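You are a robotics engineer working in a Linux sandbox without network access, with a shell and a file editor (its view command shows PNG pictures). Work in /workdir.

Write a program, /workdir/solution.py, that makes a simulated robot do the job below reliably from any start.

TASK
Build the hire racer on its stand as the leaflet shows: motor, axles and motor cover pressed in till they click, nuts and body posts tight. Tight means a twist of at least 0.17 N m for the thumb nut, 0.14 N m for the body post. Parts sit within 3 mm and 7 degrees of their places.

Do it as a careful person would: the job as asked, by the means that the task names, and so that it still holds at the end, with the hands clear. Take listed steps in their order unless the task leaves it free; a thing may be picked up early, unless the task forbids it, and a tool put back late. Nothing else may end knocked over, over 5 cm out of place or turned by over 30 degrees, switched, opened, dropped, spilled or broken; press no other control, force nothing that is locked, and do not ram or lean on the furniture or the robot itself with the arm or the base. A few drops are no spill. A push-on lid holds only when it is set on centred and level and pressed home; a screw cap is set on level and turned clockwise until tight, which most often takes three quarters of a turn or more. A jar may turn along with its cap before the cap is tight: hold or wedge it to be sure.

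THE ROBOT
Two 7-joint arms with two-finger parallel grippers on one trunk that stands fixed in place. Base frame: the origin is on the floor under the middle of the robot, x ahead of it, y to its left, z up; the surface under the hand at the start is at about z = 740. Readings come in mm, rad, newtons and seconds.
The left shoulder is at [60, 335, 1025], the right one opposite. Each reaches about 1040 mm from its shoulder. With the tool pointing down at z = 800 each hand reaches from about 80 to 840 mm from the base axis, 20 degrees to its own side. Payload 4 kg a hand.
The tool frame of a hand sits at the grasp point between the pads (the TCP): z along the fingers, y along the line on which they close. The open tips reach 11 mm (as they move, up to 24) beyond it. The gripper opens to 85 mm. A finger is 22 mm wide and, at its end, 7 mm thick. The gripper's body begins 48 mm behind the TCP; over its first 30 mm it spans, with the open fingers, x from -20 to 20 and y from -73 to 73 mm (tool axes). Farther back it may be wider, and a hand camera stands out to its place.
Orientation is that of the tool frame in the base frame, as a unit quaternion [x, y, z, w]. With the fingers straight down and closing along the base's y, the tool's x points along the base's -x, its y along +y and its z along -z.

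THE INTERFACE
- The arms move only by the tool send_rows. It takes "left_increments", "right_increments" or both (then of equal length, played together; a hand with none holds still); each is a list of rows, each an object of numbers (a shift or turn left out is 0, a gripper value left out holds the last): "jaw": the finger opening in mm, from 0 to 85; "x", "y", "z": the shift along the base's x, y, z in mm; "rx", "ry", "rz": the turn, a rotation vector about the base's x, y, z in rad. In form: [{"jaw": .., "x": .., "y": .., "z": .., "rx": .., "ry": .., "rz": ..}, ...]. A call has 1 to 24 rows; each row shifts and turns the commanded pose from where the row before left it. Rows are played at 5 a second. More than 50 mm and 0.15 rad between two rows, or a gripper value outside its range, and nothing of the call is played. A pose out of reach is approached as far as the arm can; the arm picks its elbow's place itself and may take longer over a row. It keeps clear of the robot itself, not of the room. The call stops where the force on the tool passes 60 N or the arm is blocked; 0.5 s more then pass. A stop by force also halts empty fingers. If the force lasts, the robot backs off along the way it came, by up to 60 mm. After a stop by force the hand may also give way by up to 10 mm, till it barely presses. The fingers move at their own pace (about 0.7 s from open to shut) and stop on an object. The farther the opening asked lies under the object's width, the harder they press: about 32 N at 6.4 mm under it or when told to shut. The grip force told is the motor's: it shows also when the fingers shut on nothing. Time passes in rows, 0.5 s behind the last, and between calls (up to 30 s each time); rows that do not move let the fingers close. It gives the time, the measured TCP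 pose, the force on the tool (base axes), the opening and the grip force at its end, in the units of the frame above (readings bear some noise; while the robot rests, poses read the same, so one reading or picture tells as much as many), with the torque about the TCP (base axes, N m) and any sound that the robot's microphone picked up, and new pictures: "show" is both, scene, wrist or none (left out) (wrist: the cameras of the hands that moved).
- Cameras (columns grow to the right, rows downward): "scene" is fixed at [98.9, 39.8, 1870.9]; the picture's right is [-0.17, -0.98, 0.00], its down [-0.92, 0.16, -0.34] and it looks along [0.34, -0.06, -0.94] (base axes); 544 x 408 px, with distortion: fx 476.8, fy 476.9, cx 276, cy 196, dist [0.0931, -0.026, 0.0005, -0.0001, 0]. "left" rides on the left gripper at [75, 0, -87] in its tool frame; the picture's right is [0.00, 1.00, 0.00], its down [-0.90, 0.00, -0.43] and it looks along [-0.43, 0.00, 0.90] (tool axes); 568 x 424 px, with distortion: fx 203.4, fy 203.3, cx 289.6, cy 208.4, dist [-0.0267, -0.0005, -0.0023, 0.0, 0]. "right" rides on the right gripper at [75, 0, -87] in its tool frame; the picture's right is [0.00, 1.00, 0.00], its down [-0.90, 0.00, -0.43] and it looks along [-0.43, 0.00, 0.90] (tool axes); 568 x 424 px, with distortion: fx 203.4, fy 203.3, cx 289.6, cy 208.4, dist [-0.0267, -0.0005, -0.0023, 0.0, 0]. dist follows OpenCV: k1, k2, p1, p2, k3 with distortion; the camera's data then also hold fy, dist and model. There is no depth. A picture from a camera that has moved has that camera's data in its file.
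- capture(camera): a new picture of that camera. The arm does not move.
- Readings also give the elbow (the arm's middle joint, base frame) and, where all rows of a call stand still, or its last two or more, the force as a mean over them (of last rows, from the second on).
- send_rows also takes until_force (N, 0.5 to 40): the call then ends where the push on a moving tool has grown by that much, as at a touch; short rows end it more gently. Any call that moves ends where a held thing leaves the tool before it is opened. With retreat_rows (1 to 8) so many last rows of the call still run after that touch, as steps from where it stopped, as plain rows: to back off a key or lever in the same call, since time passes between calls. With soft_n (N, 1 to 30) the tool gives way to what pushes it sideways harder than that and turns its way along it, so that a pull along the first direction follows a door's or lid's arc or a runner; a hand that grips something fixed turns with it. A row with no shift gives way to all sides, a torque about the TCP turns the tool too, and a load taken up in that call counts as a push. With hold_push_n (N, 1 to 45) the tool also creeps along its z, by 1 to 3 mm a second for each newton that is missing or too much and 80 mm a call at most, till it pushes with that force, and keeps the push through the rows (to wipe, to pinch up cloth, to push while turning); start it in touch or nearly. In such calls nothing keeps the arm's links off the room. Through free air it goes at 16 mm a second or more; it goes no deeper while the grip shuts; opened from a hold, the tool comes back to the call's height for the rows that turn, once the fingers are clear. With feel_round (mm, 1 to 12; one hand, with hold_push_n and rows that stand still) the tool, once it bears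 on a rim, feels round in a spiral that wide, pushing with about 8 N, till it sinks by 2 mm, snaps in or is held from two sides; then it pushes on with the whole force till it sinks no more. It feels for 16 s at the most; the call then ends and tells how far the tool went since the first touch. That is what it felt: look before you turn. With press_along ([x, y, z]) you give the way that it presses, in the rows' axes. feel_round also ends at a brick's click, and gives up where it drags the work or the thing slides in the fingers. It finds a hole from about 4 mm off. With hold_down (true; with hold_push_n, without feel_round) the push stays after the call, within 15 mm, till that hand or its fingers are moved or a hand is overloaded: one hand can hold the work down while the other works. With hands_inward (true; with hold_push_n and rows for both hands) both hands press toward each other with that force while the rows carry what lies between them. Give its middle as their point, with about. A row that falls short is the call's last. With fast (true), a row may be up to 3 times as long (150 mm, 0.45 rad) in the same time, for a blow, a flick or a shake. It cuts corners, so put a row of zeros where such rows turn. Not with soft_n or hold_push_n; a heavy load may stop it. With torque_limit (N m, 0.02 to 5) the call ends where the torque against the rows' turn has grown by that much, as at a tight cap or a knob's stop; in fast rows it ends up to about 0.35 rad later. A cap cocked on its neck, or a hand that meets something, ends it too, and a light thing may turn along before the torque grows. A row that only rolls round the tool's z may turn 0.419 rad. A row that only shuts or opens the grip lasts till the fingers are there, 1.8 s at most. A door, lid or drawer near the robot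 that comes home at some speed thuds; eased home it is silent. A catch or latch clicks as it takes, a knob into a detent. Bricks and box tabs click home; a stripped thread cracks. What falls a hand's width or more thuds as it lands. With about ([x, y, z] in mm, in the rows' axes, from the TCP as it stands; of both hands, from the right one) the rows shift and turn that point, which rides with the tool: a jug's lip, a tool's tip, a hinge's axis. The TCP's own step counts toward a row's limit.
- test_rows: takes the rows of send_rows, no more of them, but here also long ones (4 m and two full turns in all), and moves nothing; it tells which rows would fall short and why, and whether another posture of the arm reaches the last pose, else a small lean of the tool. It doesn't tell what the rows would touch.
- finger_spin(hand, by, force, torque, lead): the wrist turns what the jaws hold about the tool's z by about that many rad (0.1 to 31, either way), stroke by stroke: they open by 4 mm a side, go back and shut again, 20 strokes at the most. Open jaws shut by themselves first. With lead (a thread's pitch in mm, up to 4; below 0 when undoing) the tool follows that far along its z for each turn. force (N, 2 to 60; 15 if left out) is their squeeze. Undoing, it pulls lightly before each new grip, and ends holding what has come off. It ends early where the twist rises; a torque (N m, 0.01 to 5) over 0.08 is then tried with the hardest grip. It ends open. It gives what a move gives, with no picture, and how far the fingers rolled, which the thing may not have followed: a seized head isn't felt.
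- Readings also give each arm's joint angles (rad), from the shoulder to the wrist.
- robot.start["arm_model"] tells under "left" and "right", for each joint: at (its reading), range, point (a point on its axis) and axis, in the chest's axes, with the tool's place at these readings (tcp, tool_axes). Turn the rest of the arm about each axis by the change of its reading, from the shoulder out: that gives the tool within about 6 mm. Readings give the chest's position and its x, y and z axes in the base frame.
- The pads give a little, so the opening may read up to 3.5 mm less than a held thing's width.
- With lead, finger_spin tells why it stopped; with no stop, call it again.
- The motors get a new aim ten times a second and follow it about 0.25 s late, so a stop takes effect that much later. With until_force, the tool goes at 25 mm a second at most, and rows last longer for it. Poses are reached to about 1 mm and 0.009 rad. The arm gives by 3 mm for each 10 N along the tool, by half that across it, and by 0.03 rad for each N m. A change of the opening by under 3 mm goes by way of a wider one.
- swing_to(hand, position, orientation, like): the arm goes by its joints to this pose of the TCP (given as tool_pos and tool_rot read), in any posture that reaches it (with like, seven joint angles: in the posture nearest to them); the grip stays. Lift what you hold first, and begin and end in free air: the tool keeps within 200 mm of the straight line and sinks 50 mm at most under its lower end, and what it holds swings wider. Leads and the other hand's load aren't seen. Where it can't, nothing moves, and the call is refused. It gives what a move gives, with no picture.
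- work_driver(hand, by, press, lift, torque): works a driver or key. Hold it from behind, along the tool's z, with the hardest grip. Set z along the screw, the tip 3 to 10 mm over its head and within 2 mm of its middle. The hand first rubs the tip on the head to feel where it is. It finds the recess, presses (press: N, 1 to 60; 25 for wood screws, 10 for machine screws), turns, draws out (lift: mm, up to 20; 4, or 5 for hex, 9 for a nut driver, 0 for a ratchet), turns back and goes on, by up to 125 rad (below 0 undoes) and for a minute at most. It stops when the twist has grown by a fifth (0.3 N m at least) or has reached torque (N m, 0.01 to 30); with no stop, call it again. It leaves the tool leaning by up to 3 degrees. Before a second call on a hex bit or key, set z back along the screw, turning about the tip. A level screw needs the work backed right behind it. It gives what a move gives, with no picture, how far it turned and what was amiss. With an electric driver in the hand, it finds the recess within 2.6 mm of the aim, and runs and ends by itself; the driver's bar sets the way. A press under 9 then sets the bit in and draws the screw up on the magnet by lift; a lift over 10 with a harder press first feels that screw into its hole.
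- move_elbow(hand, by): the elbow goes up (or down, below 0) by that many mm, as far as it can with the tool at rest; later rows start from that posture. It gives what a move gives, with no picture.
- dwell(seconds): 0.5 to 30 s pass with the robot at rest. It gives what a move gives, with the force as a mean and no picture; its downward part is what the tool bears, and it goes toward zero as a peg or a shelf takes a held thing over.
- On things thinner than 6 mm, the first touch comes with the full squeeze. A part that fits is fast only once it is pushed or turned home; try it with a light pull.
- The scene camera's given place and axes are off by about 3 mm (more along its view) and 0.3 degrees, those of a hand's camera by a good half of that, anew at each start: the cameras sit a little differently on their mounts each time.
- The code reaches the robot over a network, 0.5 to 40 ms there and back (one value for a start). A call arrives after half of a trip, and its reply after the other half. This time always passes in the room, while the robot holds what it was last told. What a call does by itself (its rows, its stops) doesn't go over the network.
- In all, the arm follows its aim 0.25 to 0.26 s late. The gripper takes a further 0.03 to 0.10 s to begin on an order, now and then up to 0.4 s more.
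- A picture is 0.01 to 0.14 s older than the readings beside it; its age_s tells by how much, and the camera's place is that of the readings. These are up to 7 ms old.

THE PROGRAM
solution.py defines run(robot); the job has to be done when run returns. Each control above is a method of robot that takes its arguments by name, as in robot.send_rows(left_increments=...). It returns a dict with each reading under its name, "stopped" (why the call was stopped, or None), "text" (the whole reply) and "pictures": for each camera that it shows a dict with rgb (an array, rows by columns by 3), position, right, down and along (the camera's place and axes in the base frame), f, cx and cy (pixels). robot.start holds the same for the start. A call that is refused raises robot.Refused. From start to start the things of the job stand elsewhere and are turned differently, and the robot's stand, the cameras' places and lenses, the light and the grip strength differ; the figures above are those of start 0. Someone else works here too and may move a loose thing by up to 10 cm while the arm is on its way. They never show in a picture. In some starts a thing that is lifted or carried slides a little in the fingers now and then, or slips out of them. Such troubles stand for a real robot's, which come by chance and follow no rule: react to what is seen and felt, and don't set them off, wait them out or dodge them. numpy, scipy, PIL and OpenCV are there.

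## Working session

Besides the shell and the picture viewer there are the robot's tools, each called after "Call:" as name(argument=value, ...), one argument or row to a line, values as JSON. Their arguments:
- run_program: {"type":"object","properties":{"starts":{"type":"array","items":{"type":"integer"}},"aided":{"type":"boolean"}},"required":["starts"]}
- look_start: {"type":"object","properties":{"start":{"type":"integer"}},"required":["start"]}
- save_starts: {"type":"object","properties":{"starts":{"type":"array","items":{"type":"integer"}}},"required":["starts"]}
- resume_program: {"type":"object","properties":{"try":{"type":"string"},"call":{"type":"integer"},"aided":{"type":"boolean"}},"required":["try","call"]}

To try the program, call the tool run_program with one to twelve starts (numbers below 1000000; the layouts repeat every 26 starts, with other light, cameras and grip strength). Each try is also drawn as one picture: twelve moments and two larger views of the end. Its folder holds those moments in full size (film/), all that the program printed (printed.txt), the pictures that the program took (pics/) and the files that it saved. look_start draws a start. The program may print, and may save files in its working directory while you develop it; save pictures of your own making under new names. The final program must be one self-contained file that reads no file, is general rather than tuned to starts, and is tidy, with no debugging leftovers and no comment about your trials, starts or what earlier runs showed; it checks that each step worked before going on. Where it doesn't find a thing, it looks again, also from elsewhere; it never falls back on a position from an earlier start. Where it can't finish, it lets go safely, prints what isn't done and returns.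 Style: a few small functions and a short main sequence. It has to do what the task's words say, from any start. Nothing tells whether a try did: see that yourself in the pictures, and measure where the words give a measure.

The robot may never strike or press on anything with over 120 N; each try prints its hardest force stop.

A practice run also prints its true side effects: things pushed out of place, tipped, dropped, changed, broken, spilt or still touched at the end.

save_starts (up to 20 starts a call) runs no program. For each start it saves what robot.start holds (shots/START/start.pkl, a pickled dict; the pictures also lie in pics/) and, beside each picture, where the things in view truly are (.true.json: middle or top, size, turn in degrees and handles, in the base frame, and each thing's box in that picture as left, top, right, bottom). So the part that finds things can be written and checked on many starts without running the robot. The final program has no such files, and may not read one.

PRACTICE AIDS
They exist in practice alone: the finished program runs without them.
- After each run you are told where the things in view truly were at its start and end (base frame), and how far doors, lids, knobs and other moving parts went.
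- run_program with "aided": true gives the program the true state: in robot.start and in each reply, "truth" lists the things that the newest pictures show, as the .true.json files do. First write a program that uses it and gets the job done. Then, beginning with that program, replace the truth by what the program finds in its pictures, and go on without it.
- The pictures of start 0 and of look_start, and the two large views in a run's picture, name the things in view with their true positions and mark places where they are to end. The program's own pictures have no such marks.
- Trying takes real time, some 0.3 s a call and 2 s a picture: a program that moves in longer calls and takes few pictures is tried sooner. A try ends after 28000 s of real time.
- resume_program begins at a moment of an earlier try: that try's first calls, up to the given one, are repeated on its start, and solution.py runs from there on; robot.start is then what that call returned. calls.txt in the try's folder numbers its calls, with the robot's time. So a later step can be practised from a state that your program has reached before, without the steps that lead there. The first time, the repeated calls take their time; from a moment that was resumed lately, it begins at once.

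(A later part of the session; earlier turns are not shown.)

```bash
cd /workdir; ls; cat build.sh; wc -l src/*
```

```text
ba.py
build.sh
chassis.pkl
dev.py
ed.py
exp.py
exp0.py
exp1.py
exp2.py
exp3.py
exp4.py
explib.py
fitc.py
fitp.py
inhand.py
ins.sh
lg.sh
lib0.py
log.txt
mont.py
noise.py
pics
pl.py
reg.py
runs
shots
show.py
solution.py
src
start0
steps.py
t.py
t10.py
t11.py
t2.py
t3.py
t4.py
t5.py
t6.py
t7.py
t8.py
t9.py
tr.sh
truth.py
v
#!/bin/bash
# build.sh exp.py : experiment;  build.sh dev : main with logging;  build.sh : final
cd /workdir
if [ -z "$1" ]; then cat src/[0-9]*.py > solution.py
elif [ "$1" = dev ]; then cat src/[0-9]*.py src/dbg.py src/dbg_run.py > solution.py
else cat src/[0-9]*.py src/dbg.py $1 > solution.py; fi
python3 -c "import ast;ast.parse(open('solution.py').read())" && python3 solution.py; date
  191 src/10_geometry.py
  172 src/20_vision.py
  137 src/25_kit.py
  199 src/30_search.py
  157 src/40_hand.py
  185 src/50_bench.py
  316 src/60_grasp.py
  217 src/70_build.py
   81 src/90_main.py
   84 src/dbg.py
   60 src/dbg_run.py
 1799 total
```

```bash
cd /workdir; cat src/70_build.py src/90_main.py
```

```text
# ---------------------------------------------------------------- building

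PROBES = ((0, 0), (1, 0), (-1, 0), (0, 0), (2, 0), (-2, 0), (0, 1.2), (0, -1.2), (3, 0), (-3, 0))
STROKE = 2 * WRIST_RANGE


def follow_car(bench, view, others):
    """The chassis has a little play on its stand: take up where it is now."""
    for slack, reaches in (((1, 1, 0, 0, 0, 0.01), (2.5, 1.5)), ((8, 8, 0, 0, 0, 0.05), (12, 6, 3, 1.5))):
        car, share = fit([view], CHASSIS, bench.car, slack, others, reaches)
        if share > 0.3:
            bench.car = car
            return


def off_seat(bench, hand, seat):
    """Where the held part is, as seen from its seat."""
    return (inverse(bench.car @ seat) @ hand.at @ hand.hold.at)[:3, 3]


def take_aim(bench, hand, hover):
    """Look how the part sits in the fingers and how the chassis stands. The dark brace shows only against the table."""
    hold, part = hand.hold, hand.hold.thing.part
    bench.travel(hand, hand.within_reach(hover @ pose(55 * EX * (part is BRACE))))
    view = hand.look()
    follow_slide(hold, view, bench.scene())
    follow_car(bench, view, [(part.shape, view.tool @ hold.at)] + [body for body in bench.scene() if body[0] is not CHASSIS])


def work_in(bench, hand, seat, mouth):
    """Push the held part on for as long as it sinks, and feel round if it then still bears on a rim."""
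    height, before = off_seat(bench, hand, seat)[2], np.inf
    while mouth < height < before - 2:
        hand.push(5)
        height, before = off_seat(bench, hand, seat)[2], height
    if height > mouth and hand.clicks < 1:
        hand.push(8, 3, feel_round=3)


def pushed_home(hand, part):
    """Push the held part down; one that has a catch must be heard to click."""
    for force in (20, 35) if part.catch else (6,):
        hand.push(force)
        if not part.catch or hand.clicks > 0:
            return True
    return False


def holds_fast(hand, weight):
    """Try the held part with a light pull; if it holds, the hand goes back."""
    was = hand.at
    hand.settle(shifted(was, 5 * UP), 1.5)
    hand.send([STILL] * 3)
    fast = hand.load > weight + 1.8
    if fast:
        hand.go(was, 2)
    return fast


def insert(bench, hand, seat, mouth):
    """Lower the held part till it touches, work it past the mouth of its seat and push it home.

    It is offered time after time, with a slightly different aim.
    """
    hold, part = hand.hold, hand.hold.thing.part
    entry = next((height for height in range(50, 0, -1)
                  if clearance([(part.shape, bench.car @ shifted(seat, UP * height))], bench.racer(), 3) < 3), 0)
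    hover = entry + 18 + AERIAL_SLIDE * (part is AERIAL)

    def aim(height, probe=(0, 0)):
        return bench.car @ shifted(seat, UP * height) @ inverse(hold.at) @ pose((*probe, 0))

    for probe in PROBES:
        take_aim(bench, hand, aim(hover))
        weight = hand.load
        if room_to_leave(bench, aim(0), hold.width, None) < -2:
            break
        for height in (hover,) * (part is BRACE) + (entry + 5, entry + 1):
            hand.go(aim(height, probe), 10)
        hand.go(aim(-3, probe), 1.5, until_force=3)
        if part not in (MOTOR, REAR_AXLE):
            work_in(bench, hand, seat, mouth)
        *beside, height = off_seat(bench, hand, seat)
        if (hand.clicks > 0 or -6 < height <= mouth and np.hypot(*beside) < 4.5) and pushed_home(hand, part):
            return
        if off_seat(bench, hand, seat)[2] < 12 and holds_fast(hand, weight):
            return
        hand.go(shifted(hand.at, UP * (hover - off_seat(bench, hand, seat)[2])), 5)
    raise Trouble(f"the {part.name} won't go in")


def is_seated(bench, hand, part, tool, seat, proud=0.0):
    """Look at a part that was let go at its seat, and again from other sides if it doesn't seem to sit right."""
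    others = [body for body in bench.scene() if body[0] is not part.shape]
    slack = (0.3, 0.3, 4, 0, 0, 0) if part in (NUT, POST) else (1.5, 1.5, 1.5, 0.04, 0.04, 0.03)
    for count in (1, 3):
        at, share = fit(close_views(bench, hand, tool, count), part.shape, bench.car @ seat, slack, others,
                        (8, 4, 2, 1.5) if part is AERIAL else (4, 2, 1.5))
        shift, turn = gap(seat, inverse(bench.car) @ at)
        if share > 0.25 and max(np.hypot(*shift[:2]), shift[2] - proud, 25 * np.linalg.norm(turn)) < 3:
            return True
    return False


def leave(bench, hand, thing, seat, proud=0.0):
    """Let go of a part at its seat, make sure that it sits there, and note it as built."""
    tool, thing.at = hand.at, bench.car @ seat
    let_go(bench, hand)
    thing.sure = True
    if not (thing.part.catch and hand.clicks > 0 or is_seated(bench, hand, thing.part, tool, seat, proud)):
        thing.sure = False
        raise Trouble(f"the {thing.part.name} doesn't sit right")
    bench.things.remove(thing)
    bench.built.append((thing.part.shape, seat))


def press_in(bench, part, place):
    """Set a part into its place and press it home."""
    hand, seat = fetch(bench, part, place)
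    insert(bench, hand, seat, part.catch or 4.5)
    leave(bench, hand, hand.hold.thing, seat)


def press_again(bench, part, place):
    """If a catch was heard to pop open, press on the part with the shut fingers."""
    hand = bench.hand
    if any(either.popped for either in bench.hands):
        above = hand.upright(apply(bench.car, place) + UP * (part.shape.high[2] + pad(0)[2, 3] + 20), hand.wrist(hand.at))
        bench.travel(hand, above, jaw=0)
        hand.go(shifted(above, -20 * UP), 2, until_force=3)
        hand.push(20)
        hand.go(above, 10)


def wound_back(bench, hand, part, place):
    """The hand round a nut or post at its place, with the wrist ready for a whole stroke."""
    _, width, point = part.pinches[0]
    return hand.upright(apply(bench.car, place) + UP * (point[2] + 1 + pad(width)[2, 3]), -hand.sign * WRIST_RANGE)


def run_down(bench, hand, part, place, strokes):
    """Turn with a light grip, stroke by stroke, till it is snug."""
    width, start = part.pinches[0][1], wound_back(bench, hand, part, place)
    for _ in range(strokes):
        hand.jaw(width + 9)
        hand.turn(-WRIST_RANGE - hand.sign * (hand.roll + wrap(hand.wrist(hand.at) - hand.roll)))
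        hand.settle(start, 1.2)
        hand.jaw(width - 2)
        if hand.turn(STROKE, sink=0.7, torque_limit=0.08):
            break


def start_thread(bench, part, place, strokes):
    """Set a nut or post on its stud, turn it under a light push till the thread takes, and run it some way down."""
    hand, seat = fetch(bench, part, place)
    thing = hand.hold.thing
    seat = pose(place, UP * (yaw_of(wound_back(bench, hand, part, place) @ hand.hold.at) - yaw_of(bench.car)))
    insert(bench, hand, seat, 6.5)
    hand.turn(2, 0.14, hold_push_n=4)
    hand.turn(STROKE - 2, 0.3, hold_push_n=4, torque_limit=0.1)
    hand.hold = None
    run_down(bench, hand, part, place, strokes)
    leave(bench, hand, thing, pose(place), proud=5)


def tighten(bench, part, place, torque):
    """Run a nut or post home and turn it till the twist has risen to the torque."""
    hand = min(bench.hands, key=lambda hand: hand.strain(wound_back(bench, hand, part, place)) + (hand is not bench.hand))
    start = wound_back(bench, hand, part, place)
    reach_in(bench, hand, start, part.pinches[0][1] + 12)
    run_down(bench, hand, part, place, 3)
    for _ in range(4):
        hand.settle(pose(start[:3, 3], hand.upright(start[:3, 3], hand.wrist(hand.at))[:3, :3]), 1)
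        reply = hand.read(hand.robot.finger_spin(hand=hand.side, by=4, force=15, torque=torque, lead=0.8))
        if "rose to the torque" in reply["text"]:
            break
    else:
        raise Trouble(f"the {part.name} won't tighten")
    tool = hand.at
    let_go(bench, hand)
    if not is_seated(bench, hand, part, tool, pose(place)):
        raise Trouble(f"the {part.name} isn't down")


def place_to_leave(bench, hand):
    """A free place for what the hand holds: a good one if it can reach one, else with the thing turned as it is."""
    hold, thing = hand.hold, hand.hold.thing
    now = flattened(thing.part, hand.at @ hold.at)
    as_held = ([shifted(now, (spot - now)[:3, 3] * (1, 1, 0))] for spot in bench.free_places(thing.part, [now]))
    for poses in itertools.chain(itertools.islice(good_places(bench, thing), 12), as_held):
        cost, index = min((end_cost(bench, hand, thing, hold.at, hold.width, at), index) for index, at in enumerate(poses))
        if np.isfinite(cost) and clearance([(thing.part.shape, poses[index])], bench.scene(thing), 30) >= 30:
            return poses[index]
    raise Trouble(f"there is no place for the {thing.part.name}")


def empty_hand(bench):
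    """What the working hand still holds goes back on the table. Returns the thing if it has fallen."""
    hand = bench.hand
    hold = hand.hold
    if hold and hand.width > 1.5:
        hold.width = hand.width
        hand.go(hand.within_reach(shifted(hand.at, 30 * UP)), 5)
        return put_down(bench, hand, place_to_leave(bench, hand))
    if hold:
        hold.thing.at = hand.at @ hold.at
    let_go(bench, hand)
    return hold and hold.thing


def recover(bench):
    """Get ready for a fresh start after a trouble."""
    fallen = empty_hand(bench)
    if fallen:
        seek(bench, fallen)


# ---------------------------------------------------------------- the job

NEAR_NUT, FAR_NUT, NEAR_POST, FAR_POST = (-50, 59.5, 62), (-50, -59.5, 62), (148, 30, 53), (148, -30, 53)
NUT_TORQUE, POST_TORQUE = 0.22, 0.19

# The leaflet's steps. One nut alone would tip the brace, so both are run most of the way down before either is tightened.
STEPS = [
    (press_in, BATTERY, (-50, 0, DECK)),
    (press_in, MOTOR, (-110, 0.8, 52)),
    (press_in, REAR_AXLE, (-147, 0.3, 54)),
    (press_again, MOTOR, (-110, 0.8, 52)),
    (press_in, COVER, (-127, 0, 71.5)),
    (press_in, RECEIVER, (16, -31, DECK)),
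    (press_in, CONTROLLER, (16, 29, DECK)),
    (press_in, TRANSPONDER, (62, 43, DECK)),
    (press_in, SERVO, (72, 0, DECK)),
    (press_in, BRACE, (-50, 0, 58)),
    (start_thread, NUT, NEAR_NUT, 3),
    (start_thread, NUT, FAR_NUT, 3),
    (tighten, NUT, FAR_NUT, NUT_TORQUE),
    (tighten, NUT, NEAR_NUT, NUT_TORQUE),
    (tighten, NUT, FAR_NUT, NUT_TORQUE),
    (press_in, FRONT_AXLE, (108, 0, 52)),
    (press_in, BUMPER, (148, 0, DECK)),
    (start_thread, POST, NEAR_POST, 2),
    (tighten, POST, NEAR_POST, POST_TORQUE),
    (start_thread, POST, FAR_POST, 2),
    (tighten, POST, FAR_POST, POST_TORQUE),
    (press_in, AERIAL, (60, -43, DECK)),
]


def get_ready(bench):
    """Look over the table, from other sides again if need be, and set up both cameras."""
    for hand in bench.hands:
        hand.swing(hand.upright((400, 420 * hand.sign, 1040), 2.7))
    for wrist in (2.7, 0.0, -2.7):
        try:
            left, right = (survey(hand, wrist) for hand in bench.hands)
            find_fixtures(bench, left + right)
            return take_stock(bench, calibrate(bench, bench.hands[1], right) + calibrate(bench, bench.hands[0], left))
        except Trouble as trouble:
            print(f"{trouble}; looking again")
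            if bench.car is not None:
                bench.travel(bench.hand, bench.hand.home)
    raise Trouble("the work wasn't found")


def persist(bench, action, part, place, *more):
    """Do one step, starting it afresh after each trouble."""
    for hand in bench.hands:
        hand.clicks, hand.missed = 0, []
    for attempt in range(8):
        try:
            if attempt:
                recover(bench)
            return action(bench, part, place, *more)
        except Trouble as trouble:
            print(f"{trouble}; trying again")
    raise Trouble(f"the {part.name} can't be fitted")


def run(robot):
    bench, todo = Bench(robot), list(STEPS)
    try:
        get_ready(bench)
        while todo:
            persist(bench, *todo[0])
            todo.pop(0)
        print("the racer is built")
    except (Trouble, robot.Refused) as trouble:
        print(f"{trouble}; not done: {', '.join(dict.fromkeys(step[1].name for step in todo))}")
    try:
        if todo and bench.car is not None:
            empty_hand(bench)
        if bench.car is not None:
            bench.travel(bench.hand, bench.hand.home)
    except (Trouble, robot.Refused) as trouble:
        print(f"the hand couldn't be cleared: {trouble}")
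```

```bash
cd /workdir; cat src/40_hand.py
```

```text
# ---------------------------------------------------------------- the hands

DOWN = pose(turn=np.diag([-1.0, 1.0, -1.0]))
UPPER_ARM, FOREARM, FOLDED, ARM, WRIST_LENGTH, WRIST_RANGE = 420.0, 314.0, 235.0, 728.0, 309.5, 2.8
STILL = {"z": 0.0}


class Trouble(Exception):
    """A step didn't go as planned."""


class Hand:
    """One arm with its gripper and camera. hold is what it holds; clicks counts the catches heard to take in this step.

    Each move lands a little off its aim, by chance; mean is the pose with that averaged out over count short moves.
    """

    def __init__(self, robot, side):
        self.robot, self.side, self.mount = robot, side, MOUNT
        self.sign = 1 if side == "left" else -1
        self.shoulder = np.array([60.0, 335.0 * self.sign, 1025.0])
        self.home = self.upright((370, 480 * self.sign, 1000))
        self.hold, self.clicks, self.popped, self.missed = None, 0, False, []
        self.read(robot.start)
        self.mean, self.count = self.at, 0

    def read(self, reply):
        self.at = pose(reply[self.side + "_tool_pos"], Rotation.from_quat(reply[self.side + "_tool_rot"]).as_matrix())
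        self.width = reply[self.side + "_gripper_width"]
        self.roll = reply[self.side + "_joint angles"][6]
        self.load = -reply.get(self.side + "_mean force", reply[self.side + "_contact_force"])[2]
        heard = " ".join(line for line in reply.get("text", "").splitlines() if line.startswith("heard"))
        self.clicks += heard.count("snap") + heard.count("click") - heard.count("pop")
        self.popped |= "pop" in heard
        if self.hold and self.width < self.hold.width - 3:
            raise Trouble(f"the {self.hold.thing.part.name} slipped from the fingers")
        return reply

    def send(self, rows, **options):
        """Play rows; tells why they were stopped, if they were."""
        was, stopped = self.at, None
        for first in range(0, len(rows), 24):
            stopped = stopped or self.read(
                self.robot.send_rows(**{self.side + "_increments": rows[first:first + 24]}, **options))["stopped"]
        if options or apart(was, self.at) > 1.5:
            self.mean, self.count = self.at, 0
        return stopped

    def jaw(self, width):
        self.send([{"jaw": float(width)}])

    def bearing(self, at):
        x, y = at[:2, 3] - self.shoulder[:2]
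        return np.arctan2(y, x)

    def wrist(self, at):
        """The last joint's angle at this pose, were the elbow straight up."""
        return wrap(np.pi - self.sign * (yaw_of(at @ DOWN) - self.bearing(at)))

    def twisted(self):
        """Whether the forearm has turned over, as it may when the hand leans."""
        return self.at[2, 2] < -0.95 and abs(wrap(self.wrist(self.at) - self.roll)) > 1.6

    def span(self, at):
        """The way from the shoulder to the wrist."""
        return at[:3, 3] - WRIST_LENGTH * at[:3, 2] - self.shoulder

    def stretch(self, at):
        return np.linalg.norm(self.span(at))

    def reaches(self, at, spare=-3.0):
        """Whether the wrist is within the arm's range, clear of the other arm, and not where the arm has failed before."""
        span = self.span(at)
        return (FOLDED + spare < np.linalg.norm(span) < ARM - spare
                and np.hypot(span[0], span[1] + 2 * self.shoulder[1]) > 210 + 3 * spare
                and all(np.linalg.norm(span - missed) > 30 + 6 * spare for missed in self.missed))

    def strain(self, at):
        """How awkward a pose is for the arm; infinite where it can't be reached."""
        span, stretch, wrist = self.span(at), self.stretch(at), abs(self.wrist(at))
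        if not self.reaches(at, 12) or wrist > WRIST_RANGE + 0.05:
            return np.inf
        slope = np.arccos((FOREARM ** 2 + stretch ** 2 - UPPER_ARM ** 2) / (2 * FOREARM * stretch)) - np.arcsin(span[2] / stretch)
        bend = np.arctan2(-at[2, 2], at[:3, 2] @ unit(span * (1, 1, 0))) - slope
        return max(0, stretch - 650) / 25 + 3 * max(0, wrist - 2.2) + 15 * max(0, 0.3 - bend)

    def within_reach(self, at):
        """The pose, moved level towards the shoulder or away from it as far as it takes."""
        span = self.span(at)
        out = np.hypot(*span[:2])
        least, most = (np.sqrt(max(0, limit ** 2 - span[2] ** 2)) for limit in (FOLDED, ARM))
        return shifted(at, (np.clip(out, least, most) - out) * unit(span * (1, 1, 0)))

    def upright(self, position, wrist=0.0):
        """The pose with the fingers down and the wrist at this angle."""
        return level(*position, self.bearing(pose(position)) + self.sign * (np.pi - wrist)) @ DOWN

    def path(self, start, target, step=45.0):
        """Poses along the straight line, turning the way round that the wrist allows."""
        shift = target[:3, 3] - start[:3, 3]
        spin = wrap(yaw_of(target @ inverse(start)))
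        if abs(spin) > 0.1:
            now = self.roll + wrap(self.wrist(start) - self.roll)
            wanted = self.bearing(target) - self.bearing(start) - self.sign * (self.wrist(target) - now)
            spin = wanted + wrap(spin - wanted)
        lean = gap(start, spun(target, -spin))[1]
        count = int(np.ceil(max(np.linalg.norm(shift) / step, np.hypot(spin, np.linalg.norm(lean)) / 0.135, 0.5)))
        return [spun(pose(start[:3, 3] + shift * share, pose(turn=lean * share)[:3, :3] @ start[:3, :3]), spin * share)
                for share in np.linspace(0, 1, count + 1)]

    def go(self, target, step=45.0, jaw=None, **options):
        poses, count = self.path(self.mean, target, step), self.count
        rows = [dict(zip(("x", "y", "z", "rx", "ry", "rz"), map(float, np.concatenate(gap(a, b))))) for a, b in zip(poses, poses[1:])]
        if jaw is not None:
            rows[0]["jaw"] = float(jaw)
        stopped = self.send(rows, **options)
        self.count = min(3, count + 1) if apart(poses[0], target) < 55 and apart(self.at, target) < 2.5 and not stopped else 1
        self.mean = towards(target, self.at, 1 / self.count)
        return stopped

    def settle(self, target, within=0.6):
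        for _ in range(3):
            if apart(self.mean, target) > within:
                self.go(target)

    def swing(self, target):
        """Go by the joints, to the posture with the elbow up."""
        like = [self.sign * self.bearing(target), 0.4, 0, 1.4, 0, 1.4, self.wrist(target)]
        self.read(self.robot.swing_to(hand=self.side, position=target[:3, 3].tolist(), like=list(map(float, like)),
                                      orientation=Rotation.from_matrix(target[:3, :3]).as_quat().tolist()))
        self.mean, self.count = self.at, 0

    def untwist(self):
        """Go straight up and in, and swing home from there."""
        for x in (self.at[0, 3], min(400, self.at[0, 3])):
            self.go(self.within_reach(pose((x, self.at[1, 3], 1040), self.at[:3, :3])))
        self.swing(self.home)

    def push(self, force, rows=6, **options):
        return self.send([STILL] * rows, hold_push_n=force, press_along=[0, 0, -1], **options)

    def turn(self, angle, step=0.41, sink=0.0, **options):
        """Roll clockwise as seen from above."""
        count = int(np.ceil(abs(angle) / step + 1e-6))
        return self.send([{"rz": float(-angle / count), "z": float(-sink / count)}] * count, **options)

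    def fingers(self, width=None):
        return [(gripper(round(self.width if width is None else width)), np.eye(4))]

    def look(self):
        self.send([STILL] * 2)
        picture = self.robot.capture(camera=self.side)["pictures"][self.side]
        turn = Rotation.from_matrix(np.array([picture[k] for k in ("right", "down", "along")]).T).as_matrix()
        tool = pose(self.at[:3, 3], turn @ MOUNT[:3, :3].T)
        return View(picture, tool, self.mount, moved(tool, self.fingers()))
```

```bash
cd /workdir; cat src/50_bench.py src/60_grasp.py
```

```text
# ---------------------------------------------------------------- the bench: what is where, and ways between

class Thing:
    """A loose part, its place on the car, and where it was last seen. sure is false once it has to be sought again."""

    def __init__(self, part):
        self.part, self.at, self.sure = part, None, False
        self.place = next(step[2] for step in STEPS if step[1] is part)


class Bench:
    """Both hands and all that is known of the table. built lists (shape, pose in car axes)."""

    def __init__(self, robot):
        self.hands = [Hand(robot, side) for side in ("left", "right")]
        self.hand = self.hands[0]
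        self.things = [Thing(part) for part in KIT]
        self.car = self.table = self.leaflet = None
        self.fixed, self.strangers, self.built = [], [], []

    def racer(self):
        return [(CHASSIS, self.car)] + moved(self.car, self.built)

    def scene(self, but=None):
        loose = [(thing.part.shape, thing.at) for thing in self.things if thing.sure and thing is not but]
        return [(LEAFLET, self.leaflet)] + self.fixed + self.strangers + self.racer() + loose

    def room(self, bodies, but=None, most=15.0):
        """The gap between these (shape, pose) and all else, the table too."""
        return clearance(bodies, self.scene(but), min(most, lowest(bodies) - TABLE + 2))

    def use(self, hand):
        """One hand works at a time; the other waits at its side."""
        if hand is not self.hand:
            self.travel(self.hand, self.hand.home)
            self.hand = hand

    def travel(self, hand, target, jaw=None):
        """Go up, across and down, by the lowest way that keeps clear of everything."""
        self.use(hand)
        if apart(hand.at, target) < 6 and jaw is None:
            return hand.settle(target)
        if not self.gets_there(hand, target, jaw) or hand.twisted():
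            hand.untwist()
            if not self.gets_there(hand, target, jaw):
                hand.missed.append(hand.span(target))
                raise Trouble(f"the {hand.side} hand can't reach that far")

    def gets_there(self, hand, target, jaw):
        load = hand.fingers(max(hand.width, jaw or 0))
        if hand.hold:
            part = hand.hold.thing.part
            load += [(part.shape, hand.hold.at)] + [(part.shape, hand.hold.at @ pose(-AERIAL_SLIDE * UP))] * (part is AERIAL)
        for index, stop in enumerate(self.route(hand, target, load)):
            if index == 1 or apart(hand.at, stop) > 3:
                stopped = hand.go(stop, jaw=jaw if index == 1 else None)
                if stopped:
                    raise Trouble(f"the {hand.side} hand didn't get through: {stopped}")
                if apart(hand.at, stop) > 20:
                    return False
        return True

    def route(self, hand, target, load):
        scene = self.scene() + [body for other in self.hands if other is not hand for body in moved(other.at, other.fingers())]
        far = np.linalg.norm((target - hand.at)[:2, 3]) > 100
        best, best_gap = None, 3.0
        for height, behind in itertools.product((75, 100, 135, 180, 290) if far else (25, 50, 75, 100, 135, 180), (None, 0, -120)):
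            ends = [hand.within_reach(shifted(at, UP * max(0, TABLE + height - lowest(moved(at, load))))) for at in (hand.at, target)]
            inner = [] if behind is None else [shifted(at, EX * (np.clip(at[0, 3], 330, self.leaflet[0, 3] + behind) - at[0, 3])) for at in ends]
            stops = [ends[0], *inner, ends[1]]
            gap_ = 14.0
            for at in (at for a, b in zip(stops, stops[1:]) for at in hand.path(a, b, 20)):
                gap_ = clearance(moved(at, load), scene, gap_ if hand.reaches(at) else min(gap_, 4))
                if gap_ <= best_gap:
                    break
            if gap_ > best_gap:
                best, best_gap = [stops[0]] + [b for a, b in zip(stops, stops[1:]) if apart(a, b) > 0.1] + [target], gap_
            if best_gap >= 14:
                break
        if best is None:
            raise Trouble(f"the {hand.side} hand finds no free way")
        return best

    def view_from(self, hand, at):
        """A picture from this pose, or from as much higher as it takes to keep clear."""
        while self.room(moved(hand.within_reach(at), hand.fingers())) < 15:
            at = shifted(at, UP * 15)
        self.travel(hand, hand.within_reach(at))
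        return hand.look()

    def free_places(self, part, near):
        """Places on the table with room round them, the nearest first."""
        spots = np.mgrid[200:800:25, -500:501:25].reshape(2, -1).T
        inside = (spots @ self.table.normals[:-2, :2].T - self.table.offsets[:-2]).max(1) < -35 - part.shape.radius / 2
        spots = spots[inside & (spots[:, 0] < self.leaflet[0, 3] - 100)]
        for spot in sorted(spots, key=lambda spot: sum(np.linalg.norm(spot - at[:2, 3]) ** 2 for at in near)):
            yield shifted(ways_to_lie(part)[0], (*spot, 0))


def survey(hand, wrist):
    """Picture the hand's half of the table from above."""
    views = []
    for x, y in ((400, 420), (400, 150), (650, 150), (650, 420)):
        hand.go(hand.upright((x, y * hand.sign, 1040), wrist))
        views.append(hand.look())
    hand.go(hand.home)
    return views


def find_fixtures(bench, views):
    """Find the leaflet, the stand with the chassis, the table, and the rack with the aerial in it."""
    chart = Chart(views, (120, -780), (1150, 780))
    bench.leaflet = find_leaflet(chart)
    chart.explain([(LEAFLET, bench.leaflet)])
    car = chart.locate(JIG, ways_to_lie(JIG)[:1])
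    if car is None:
        raise Trouble("the stand wasn't found")
    bench.table = chart.table_round(car[:3, 3])
    chart.blank_outside(bench.table)
    chart.explain([(JIG.shape, car)])
    rack = chart.locate(RACK, ways_to_lie(RACK)[:1])
    if rack is None:
        raise Trouble("the rack wasn't found")
    rack = max((rack, spun(rack, HALF)),
               key=lambda at: refine(chart.best_views(AERIAL.shape, at @ SOCKET), AERIAL, at @ SOCKET, [(RACK.shape, at)])[1])
    bench.car, bench.fixed, bench.strangers = car, [(STAND, car), (RACK.shape, rack)], [(AERIAL.shape, rack @ SOCKET)]


def take_stock(bench, views):
    """Find all loose parts, and whatever else stands on the table."""
    chart = Chart(views, bench.table.low[:2], bench.table.high[:2])
    chart.blank_outside(bench.table)
    chart.known += bench.fixed
    chart.explain([(LEAFLET, bench.leaflet)] + bench.racer())
    for thing in bench.things:
        at = chart.locate(thing.part, ways_to_lie(thing.part), [bench.fixed[1][1] @ SOCKET] * (thing.part is AERIAL))
        thing.sure = at is not None
        if thing.sure:
            thing.at = at
            chart.explain([(thing.part.shape, at)])
    chart.explain(bench.fixed)
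    bench.strangers = chart.strangers()


def calibrate(bench, hand, earlier):
    """Find how the camera sits on the hand, and the chassis with it, from four sides; correct its earlier views."""
    along = np.sign((hand.shoulder - bench.car[:3, 3]) @ bench.car[:3, 0])
    views = [bench.view_from(hand, hand.upright(apply(bench.car, (along * x, 0, 125)), wrist) @ pose((-35, 0, 0)))
             for x, wrist in ((110, 2.3), (20, 0.8), (100, -0.8), (20, -2.3))]
    for reaches in ((5, 3, 2, 1.5), (1.5, 1.5)):
        car, share = fit(views, CHASSIS, bench.car, (5, 5, 0, 0, 0, 0.05), bench.fixed, reaches,
                         mount_slack=(2, 2, 2, 0.005, 0.005, 0.005))
        if share < 0.3:
            raise Trouble("the chassis doesn't show as expected")
        bench.car, hand.mount = car, inverse(views[0].tool) @ views[0].at
    for view in earlier:
        view.at = view.tool @ hand.mount
    return earlier + views


def seek(bench, thing):
    """Look for a part round where it was, and then over the whole table."""
    thing.sure = False
    if thing.at is not None:
        hand = min(bench.hands, key=lambda hand: hand.stretch(hand.upright(thing.at[:3, 3])) - 100 * (hand is bench.hand))
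        bench.travel(hand, hand.at, jaw=85)
        views = [bench.view_from(hand, hand.upright((*thing.at[:2, 3], TABLE + 170), wrist)) for wrist in (-2, 0, 2)]
        rests = ways_to_lie(thing.part)
        for hidden in (bench.racer(), []):
            chart = Chart(views, thing.at[:2, 3] - 260, thing.at[:2, 3] + 260)
            chart.blank_outside(bench.table)
            chart.known += bench.fixed + ([] if hidden else bench.racer())
            chart.explain([(LEAFLET, bench.leaflet)] + hidden + [(t.part.shape, t.at) for t in bench.things if t.sure])
            at = chart.locate(thing.part, rests if hidden else [shifted(rest, UP * z) for z in (DECK + 4, 60) for rest in rests])
            if at is not None:
                thing.at, thing.sure = at, True
                return
    for wrist in (0.0, 2.7):
        if not thing.sure:
            bench.travel(bench.hand, bench.hand.home, jaw=85)
            take_stock(bench, [view for hand in bench.hands for view in survey(hand, wrist)])
    if not thing.sure:
        raise Trouble(f"the {thing.part.name} wasn't found")


# ---------------------------------------------------------------- picking up and putting down

Grasp = namedtuple("Grasp", "hand thing tool grip width opening end")
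LEANS = np.radians([0, 12, -12, 22, -22, 32, -32, 45, -45, 60, -60, 75, -75, 90, -90, 120, -120])


class Hold:
    """A thing in the fingers: their opening, its pose in the tool frame, and its outline as the camera saw it."""

    def __init__(self, thing, width, at, seen):
        self.thing, self.width, self.at, self.seen = thing, width, at, seen


def pinched(tool, at, grip, width):
    """Where a part at that pose lies in the tool frame once the fingers have centred it and set it square."""
    shift, turn = gap(np.eye(4), inverse(tool @ pad(width)) @ at @ grip)
    return pad(width) @ pose(shift * (1, 0, 1), turn * (0, 1, 0)) @ inverse(grip)


def opening_at(bench, tool, width, thing):
    """The opening that leaves the fingers most room at this pose, and that room."""
    best = (width + 6, -np.inf)
    for margin in (8, 5.5, 3.5, 2.2):
        if best[1] < margin - 1:
            room = bench.room(moved(tool, [(gripper(round(width + 2 * margin)), np.eye(4))]), thing, margin - 1)
            best = max(best, (width + 2 * margin, room), key=lambda option: option[1])
    return best


def pinches(thing, leaning):
    """Every way to take the thing: a first cost, the tool's pose, the pads' pose on the part and the width.

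    A leaning hand may also swerve: sideways on a round part, and by rolling on any other.
    """
    part = thing.part
    yaws = np.arange(0, WHOLE, ROUND if part.period == ROUND else HALF)
    for (rank, (closing, width, point)), yaw in itertools.product(enumerate(part.pinches), yaws):
        for lean, swerve in itertools.product(LEANS, (0, 0.15, -0.15, 0.27, -0.27)) if leaning else [(0, 0)]:
            grip = level(*point, closing + yaw) @ DOWN @ pose(turn=EY * lean)
            tool = thing.at @ grip @ (pose(EX * 22 * swerve) if part.period == ROUND else pose(turn=EX * swerve)) @ inverse(pad(width))
            if tool[2, 2] < -0.45 and abs(tool[2, 1]) < 0.45:
                sunk = TABLE + 2 - lowest(moved(tool, [(gripper(round(width)), np.eye(4))]))
                if sunk < 5:
                    cost = 1.5 * rank + 6 * np.arccos(min(1, -tool[2, 2])) + 20 * abs(swerve)
                    yield cost, shifted(tool, UP * max(0, sunk)), grip, width


def room_to_leave(bench, tool, width, thing):
    """The room for the fingers at this pose, both while they hold the thing and once they have opened."""
    return min(opening_at(bench, tool, width, thing)[1], bench.room(moved(tool, [(gripper(round(width)), np.eye(4))]), thing, 3))


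def end_cost(bench, hand, thing, held, width, end):
    """The cost of leaving a held thing at that pose."""
    tool = end @ inverse(held)
    strain = hand.strain(tool) + (np.inf if tool[2, 2] > -0.45 else 0)
    if np.isinf(strain):
        return strain
    room = room_to_leave(bench, tool, width, thing)
    return np.inf if room < -1 else strain + max(0, 3 - room)


def access(bench, thing, tool, width):
    """The opening with which the fingers get round the thing at this pose, and the cost of a tight squeeze."""
    opening, room = opening_at(bench, tool, width, thing)
    fingers = [(gripper(round(opening)), np.eye(4))]
    free = (room >= 1 and all(bench.room(moved(tool @ pose((0, 0, -back)), fingers), thing, 1) >= 1 for back in (15, 30, 50))
            and bench.room(moved(tool, [(gripper(round(width)), np.eye(4))]), thing, 1) > -0.5
            and clearance(moved(tool, fingers), [(thing.part.shape, thing.at)], 0.5) >= 0)
    return opening, 1.5 * max(0, 5 - room) if free else np.inf


def plan_grasp(bench, thing, choices, leaning=False):
    """The easiest grasp from which the same hand can leave the thing at a pose from one of these lists, or None."""
    ways = list(pinches(thing, leaning))
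    options = sorted(((way[0] + hand.strain(way[1]) + 2 * (hand is not bench.hand), index, hand)
                      for index, way in enumerate(ways) for hand in bench.hands), key=lambda option: option[0])
    access_to = functools.cache(lambda index: access(bench, thing, ways[index][1], ways[index][3]))
    best, best_cost = None, np.inf
    for ends in itertools.takewhile(lambda _: best is None, choices):
        for cost, index, hand in itertools.takewhile(lambda option: option[0] < best_cost, options):
            _, tool, grip, width = ways[index]
            opening, squeeze = access_to(index)
            if cost + squeeze >= best_cost:
                continue
            held = pinched(tool, thing.at, grip, width)
            reached = sorted((end for end in ends if np.isfinite(hand.strain(end @ inverse(held)))),
                             key=lambda end: abs(hand.wrist(end @ inverse(held)) - hand.wrist(tool)))
            for end in reached[:6]:
                total = cost + squeeze + end_cost(bench, hand, thing, held, width, end)
                if total < best_cost - 0.5:
                    best, best_cost = Grasp(hand, thing, tool, grip, width, opening, end), total
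    return best


def plan_direct(bench, thing):
    """A grasp that takes the thing straight to its seat: only from lying true, and with the hand upright."""
    seats = [[spun(bench.car @ pose(thing.place), turn) for turn in np.arange(0, WHOLE, thing.part.period)]]
    if thing.part is AERIAL:
        return plan_grasp(bench, thing, seats) or plan_grasp(bench, thing, seats, leaning=True)
    if thing.at[2, 2] > 0.9 and apart(flattened(thing.part, thing.at), thing.at) < 1:
        return plan_grasp(bench, thing, seats)
    return None


def good_places(bench, thing):
    """Lists of poses, each at one free place, from which the thing can go straight to its seat."""
    was, taken = thing.at, bench.scene(thing) + [(step[1].shape, bench.car @ pose(step[2])) for step in STEPS]
    for spot in bench.free_places(thing.part, [was, bench.car @ pose(thing.place)]):
        poses = []
        for at in (spun(spot, yaw_of(bench.car) + turn) for turn in np.arange(0, WHOLE, HALF / 4)):
            if clearance([(thing.part.shape, at)], taken, 32) >= 32:
                thing.at = at
                poses += [at] if (poses and thing.part.period == ROUND) or plan_direct(bench, thing) else []
                thing.at = was
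        if poses:
            yield poses


def plan_aside(bench, thing):
    """A grasp, with the hand leaning if need be, that takes the thing to a better place."""
    grasp = plan_grasp(bench, thing, itertools.islice(good_places(bench, thing), 0, 30, 3), leaning=True)
    if grasp:
        return grasp
    seek(bench, thing)
    raise Trouble(f"there is no way to take the {thing.part.name}")


def close_views(bench, hand, tool, count, jaw=None):
    """Pictures of what the fingers would hold at this pose."""
    offsets = [(-60, 20, -65), (-10, -20, -70), (-60, -20, -65), (-10, 20, -70), (25, 0, -80), (-30, 0, -120), (0, 0, -100), (0, 0, -150)]
    poses = [at for at in (tool @ pose(offset) for offset in offsets)
             if hand.reaches(at) and bench.room(moved(at, hand.fingers(jaw))) >= 12]
    views = []
    for at in poses[:count]:
        bench.travel(hand, at, jaw if not views else None)
        views.append(hand.look())
    return views


def confirm(bench, grasp):
    """Look at the thing from close by, and seek it if it has gone. True if it was about where expected."""
    thing, was = grasp.thing, grasp.thing.at
    views, others = close_views(bench, grasp.hand, grasp.tool, 2, grasp.opening), bench.scene(thing)
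    found = [refine(views, thing.part, spun(was, turn), others) for turn in np.arange(0, thing.part.period, HALF / 2)]
    thing.at, share = max(found, key=lambda option: option[1] + 0.03 * (option is found[0]))
    if share < 0.42:
        thing.at = was
        seek(bench, thing)
    return share >= 0.42 and np.linalg.norm(gap(was, thing.at)[0]) < 15


def way_in(bench, tool, bodies, thing):
    """The nearest pose back along the fingers where these bodies on the tool stand free."""
    poses = [tool @ pose((0, 0, -back)) for back in (30, 45, 60, 75, 90)]
    return next((at for at in poses if bench.room(moved(at, bodies), thing, 8) >= 8), poses[-1])


def reach_in(bench, hand, tool, opening, thing=None):
    """Bring the open fingers gently down round something."""
    above = way_in(bench, tool, hand.fingers(opening), thing)
    bench.travel(hand, above, opening)
    hand.settle(above, 1.5)
    hand.go(tool, 5, until_force=5)
    if apart(hand.at, tool) > 4:
        hand.go(above, 10)
        raise Trouble("the fingers met something on their way down")
    hand.settle(tool)


def way_out(bench, hand):
    """The level shift that frees a held part from under the chassis or from beside something else."""
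    thing = hand.hold.thing
    bodies, scene = moved(hand.at, [(thing.part.shape, hand.hold.at)]), bench.scene(thing)

    def room(shift, heights):
        return min(clearance(moved(pose(shift + UP * height), bodies), scene, 3) for height in heights)

    ways = [np.array((np.cos(angle), np.sin(angle), 0)) for angle in np.arange(0, WHOLE, HALF / 6)]
    shifts = [np.zeros(3)] + [way * length for length in (4, 8, 14, 22, 32) for way in ways]
    tight = min(2, room(shifts[0], [3]) - 0.5)
    return next((shift for shift in shifts if room(shift, range(12, 60, 6)) >= 2.5 and room(shift / 2, [3]) >= tight
                 and room(shift, [3]) >= tight and bench.room(moved(shifted(hand.at, shift + 3 * UP), hand.fingers()), thing) > 0.5), shifts[0])


def pick_up(bench, grasp):
    hand, thing = grasp.hand, grasp.thing
    reach_in(bench, hand, grasp.tool, grasp.opening, thing)
    hand.jaw(0)
    if abs(hand.width - grasp.width) > 3.5:
        thing.sure = False
        raise Trouble(f"the fingers missed the {thing.part.name}")
    view = hand.look()
    held = pinched(view.tool, thing.at, grasp.grip, grasp.width)
    hand.hold = Hold(thing, hand.width, held, as_seen(view, thing.part.shape, view.tool @ held, bench.scene(thing)))
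    thing.sure = False
    shift = np.zeros(3) if thing.part is AERIAL else way_out(bench, hand)
    if shift.any():
        hand.go(shifted(hand.at, 3 * UP), 3)
        hand.go(shifted(hand.at, shift), 5, until_force=6)
    if hand.go(hand.within_reach(shifted(hand.at, 30 * UP)), 5, until_force=10):
        raise Trouble(f"the {thing.part.name} caught on something")


def follow_aerial(hold, view, pivot):
    """The aerial's sides show no slide, so go by where its green begins and ends."""
    def near_side(at, heights):
        return view.project(apply(view.tool @ at, np.outer(heights, UP)) + 2.3 * view.tool[:3, 0])

    def slid(step):
        return hold.at @ pivot @ pose(turn=EY * step[1] / 10) @ pose(UP * step[0] * 10) @ inverse(pivot)

    pixels = near_side(hold.at, np.arange(-60, 125, 0.25))
    red, green, blue = cv2.blur(view.sample(pixels + np.outer((-0.7, 0, 0.7), (1, 0))[:, None]).mean(0), (1, 5)).T
    surplus = green - np.maximum(red, blue)
    nearby = maximum_filter1d(surplus * (surplus > 0.3 * (green + 5)), 49)
    rows = pixels[(nearby > 0) & (surplus > nearby / 2), 1]
    if not len(rows):
        raise Trouble("the aerial doesn't show in the fingers")

    def residuals(step):
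        return near_side(slid(step), (0.5, 97))[:, 1] - rows[[0, -1]]

    if (np.abs(residuals((0, 0))) > (1.5, 4)).any():
        found = least_squares(residuals, (0, 0)).x
        if np.abs(found).max() > 5:
            raise Trouble("the aerial has shifted in the fingers")
        hold.at = slid(found)


def follow_slide(hold, view, others):
    """Compare the held part with its picture at the grip, and take up any slide or tipping between the pads."""
    at, pivot = view.tool @ hold.at, inverse(hold.at) @ pad(hold.width)
    if hold.thing.part is AERIAL:
        return follow_aerial(hold, view, pivot)

    def trial(slide, tip):
        start = at @ pivot @ pose(UP * slide, EY * tip) @ inverse(pivot)
        found, share = fit([view], hold.seen, start, (1.5, 0.3, 4, 0.005, 0.08, 0.005), others, (4, 2, 1.5), pivot)
        shift, turn = gap(np.eye(4), inverse(at @ pivot) @ found @ pivot)
        return share - 0.02 * np.linalg.norm((shift[0], shift[2] / (3 if shift[2] > 0 else 1), turn[1] * 20)), found

    still = fit([view], hold.seen, at, (0.1, 0.3, 0.1, 0.003, 0.001, 0.003), others, (1.5,), pivot)[1]
    if still < 0.7:
        share, found = max((trial(*start) for start in itertools.product((0, 4, 8), (0, 0.1, -0.1, 0.22, -0.22))), key=lambda t: t[0])
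        if max(share, still) < 0.3:
            raise Trouble(f"the {hold.thing.part.name} has shifted in the fingers")
        if share > still + 0.1:
            hold.at = inverse(view.tool) @ found


def let_go(bench, hand):
    """Open the fingers as far as there is room, and draw them back."""
    hold, hand.hold = hand.hold, None
    hand.jaw(min(85, opening_at(bench, hand.at, hand.width, hold and hold.thing)[0]))
    hand.go(hand.within_reach(hand.at @ pose((0, 0, -50))), 15)


def put_down(bench, hand, place):
    hold, thing = hand.hold, hand.hold.thing
    bench.travel(hand, shifted(place, 30 * UP) @ inverse(hold.at))
    try:
        follow_slide(hold, hand.look(), bench.scene())
    except Trouble:
        hand.hold = hold if hand.width > 1 else None
    tool = place @ inverse(hold.at)
    hand.go(shifted(tool, 15 * UP))
    hand.go(shifted(tool, -5 * UP), 2, until_force=4)
    thing.at = flattened(thing.part, hand.at @ hold.at)
    let_go(bench, hand)
    thing.sure = True


def set_aside(bench, thing):
    grasp = plan_aside(bench, thing)
    pick_up(bench, grasp)
    put_down(bench, grasp.hand, grasp.end)


def in_the_way(bench, thing, part, place):
    """Whether the part would meet the thing on its way into its seat, or shut it in once there."""
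    room = clearance([(part.shape, bench.car @ pose(place))], [(thing.part.shape, thing.at)], 30)
    if room < 8 or room >= 30:
        return room < 8
    bench.built.append((part.shape, pose(place)))
    grasp = plan_direct(bench, thing)
    bench.built.pop()
    return grasp is None or grasp.opening < grasp.width + 10


def make_room(bench, part, place):
    for thing in bench.things * 2:
        if thing.sure and thing.part is not part and in_the_way(bench, thing, part, place):
            if confirm(bench, plan_aside(bench, thing)):
                set_aside(bench, thing)


def fetch(bench, part, place):
    """Get such a part into a hand that can take it to its seat, by way of a better place if need be."""
    make_room(bench, part, place)
    things = [thing for thing in bench.things if thing.part is part]
    for thing in things:
        thing.place = place
    for _ in range(10):
        thing = min(things, key=lambda thing: (not thing.sure, not (thing.sure and plan_direct(bench, thing))))
        if not thing.sure:
            seek(bench, thing)
        elif confirm(bench, plan_direct(bench, thing) or plan_aside(bench, thing)):
            grasp = plan_direct(bench, thing)
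            if grasp:
                pick_up(bench, grasp)
                return grasp.hand, pose(place, UP * (yaw_of(grasp.end) - yaw_of(bench.car)))
            set_aside(bench, thing)
    raise Trouble(f"the {part.name} couldn't be fetched")
```

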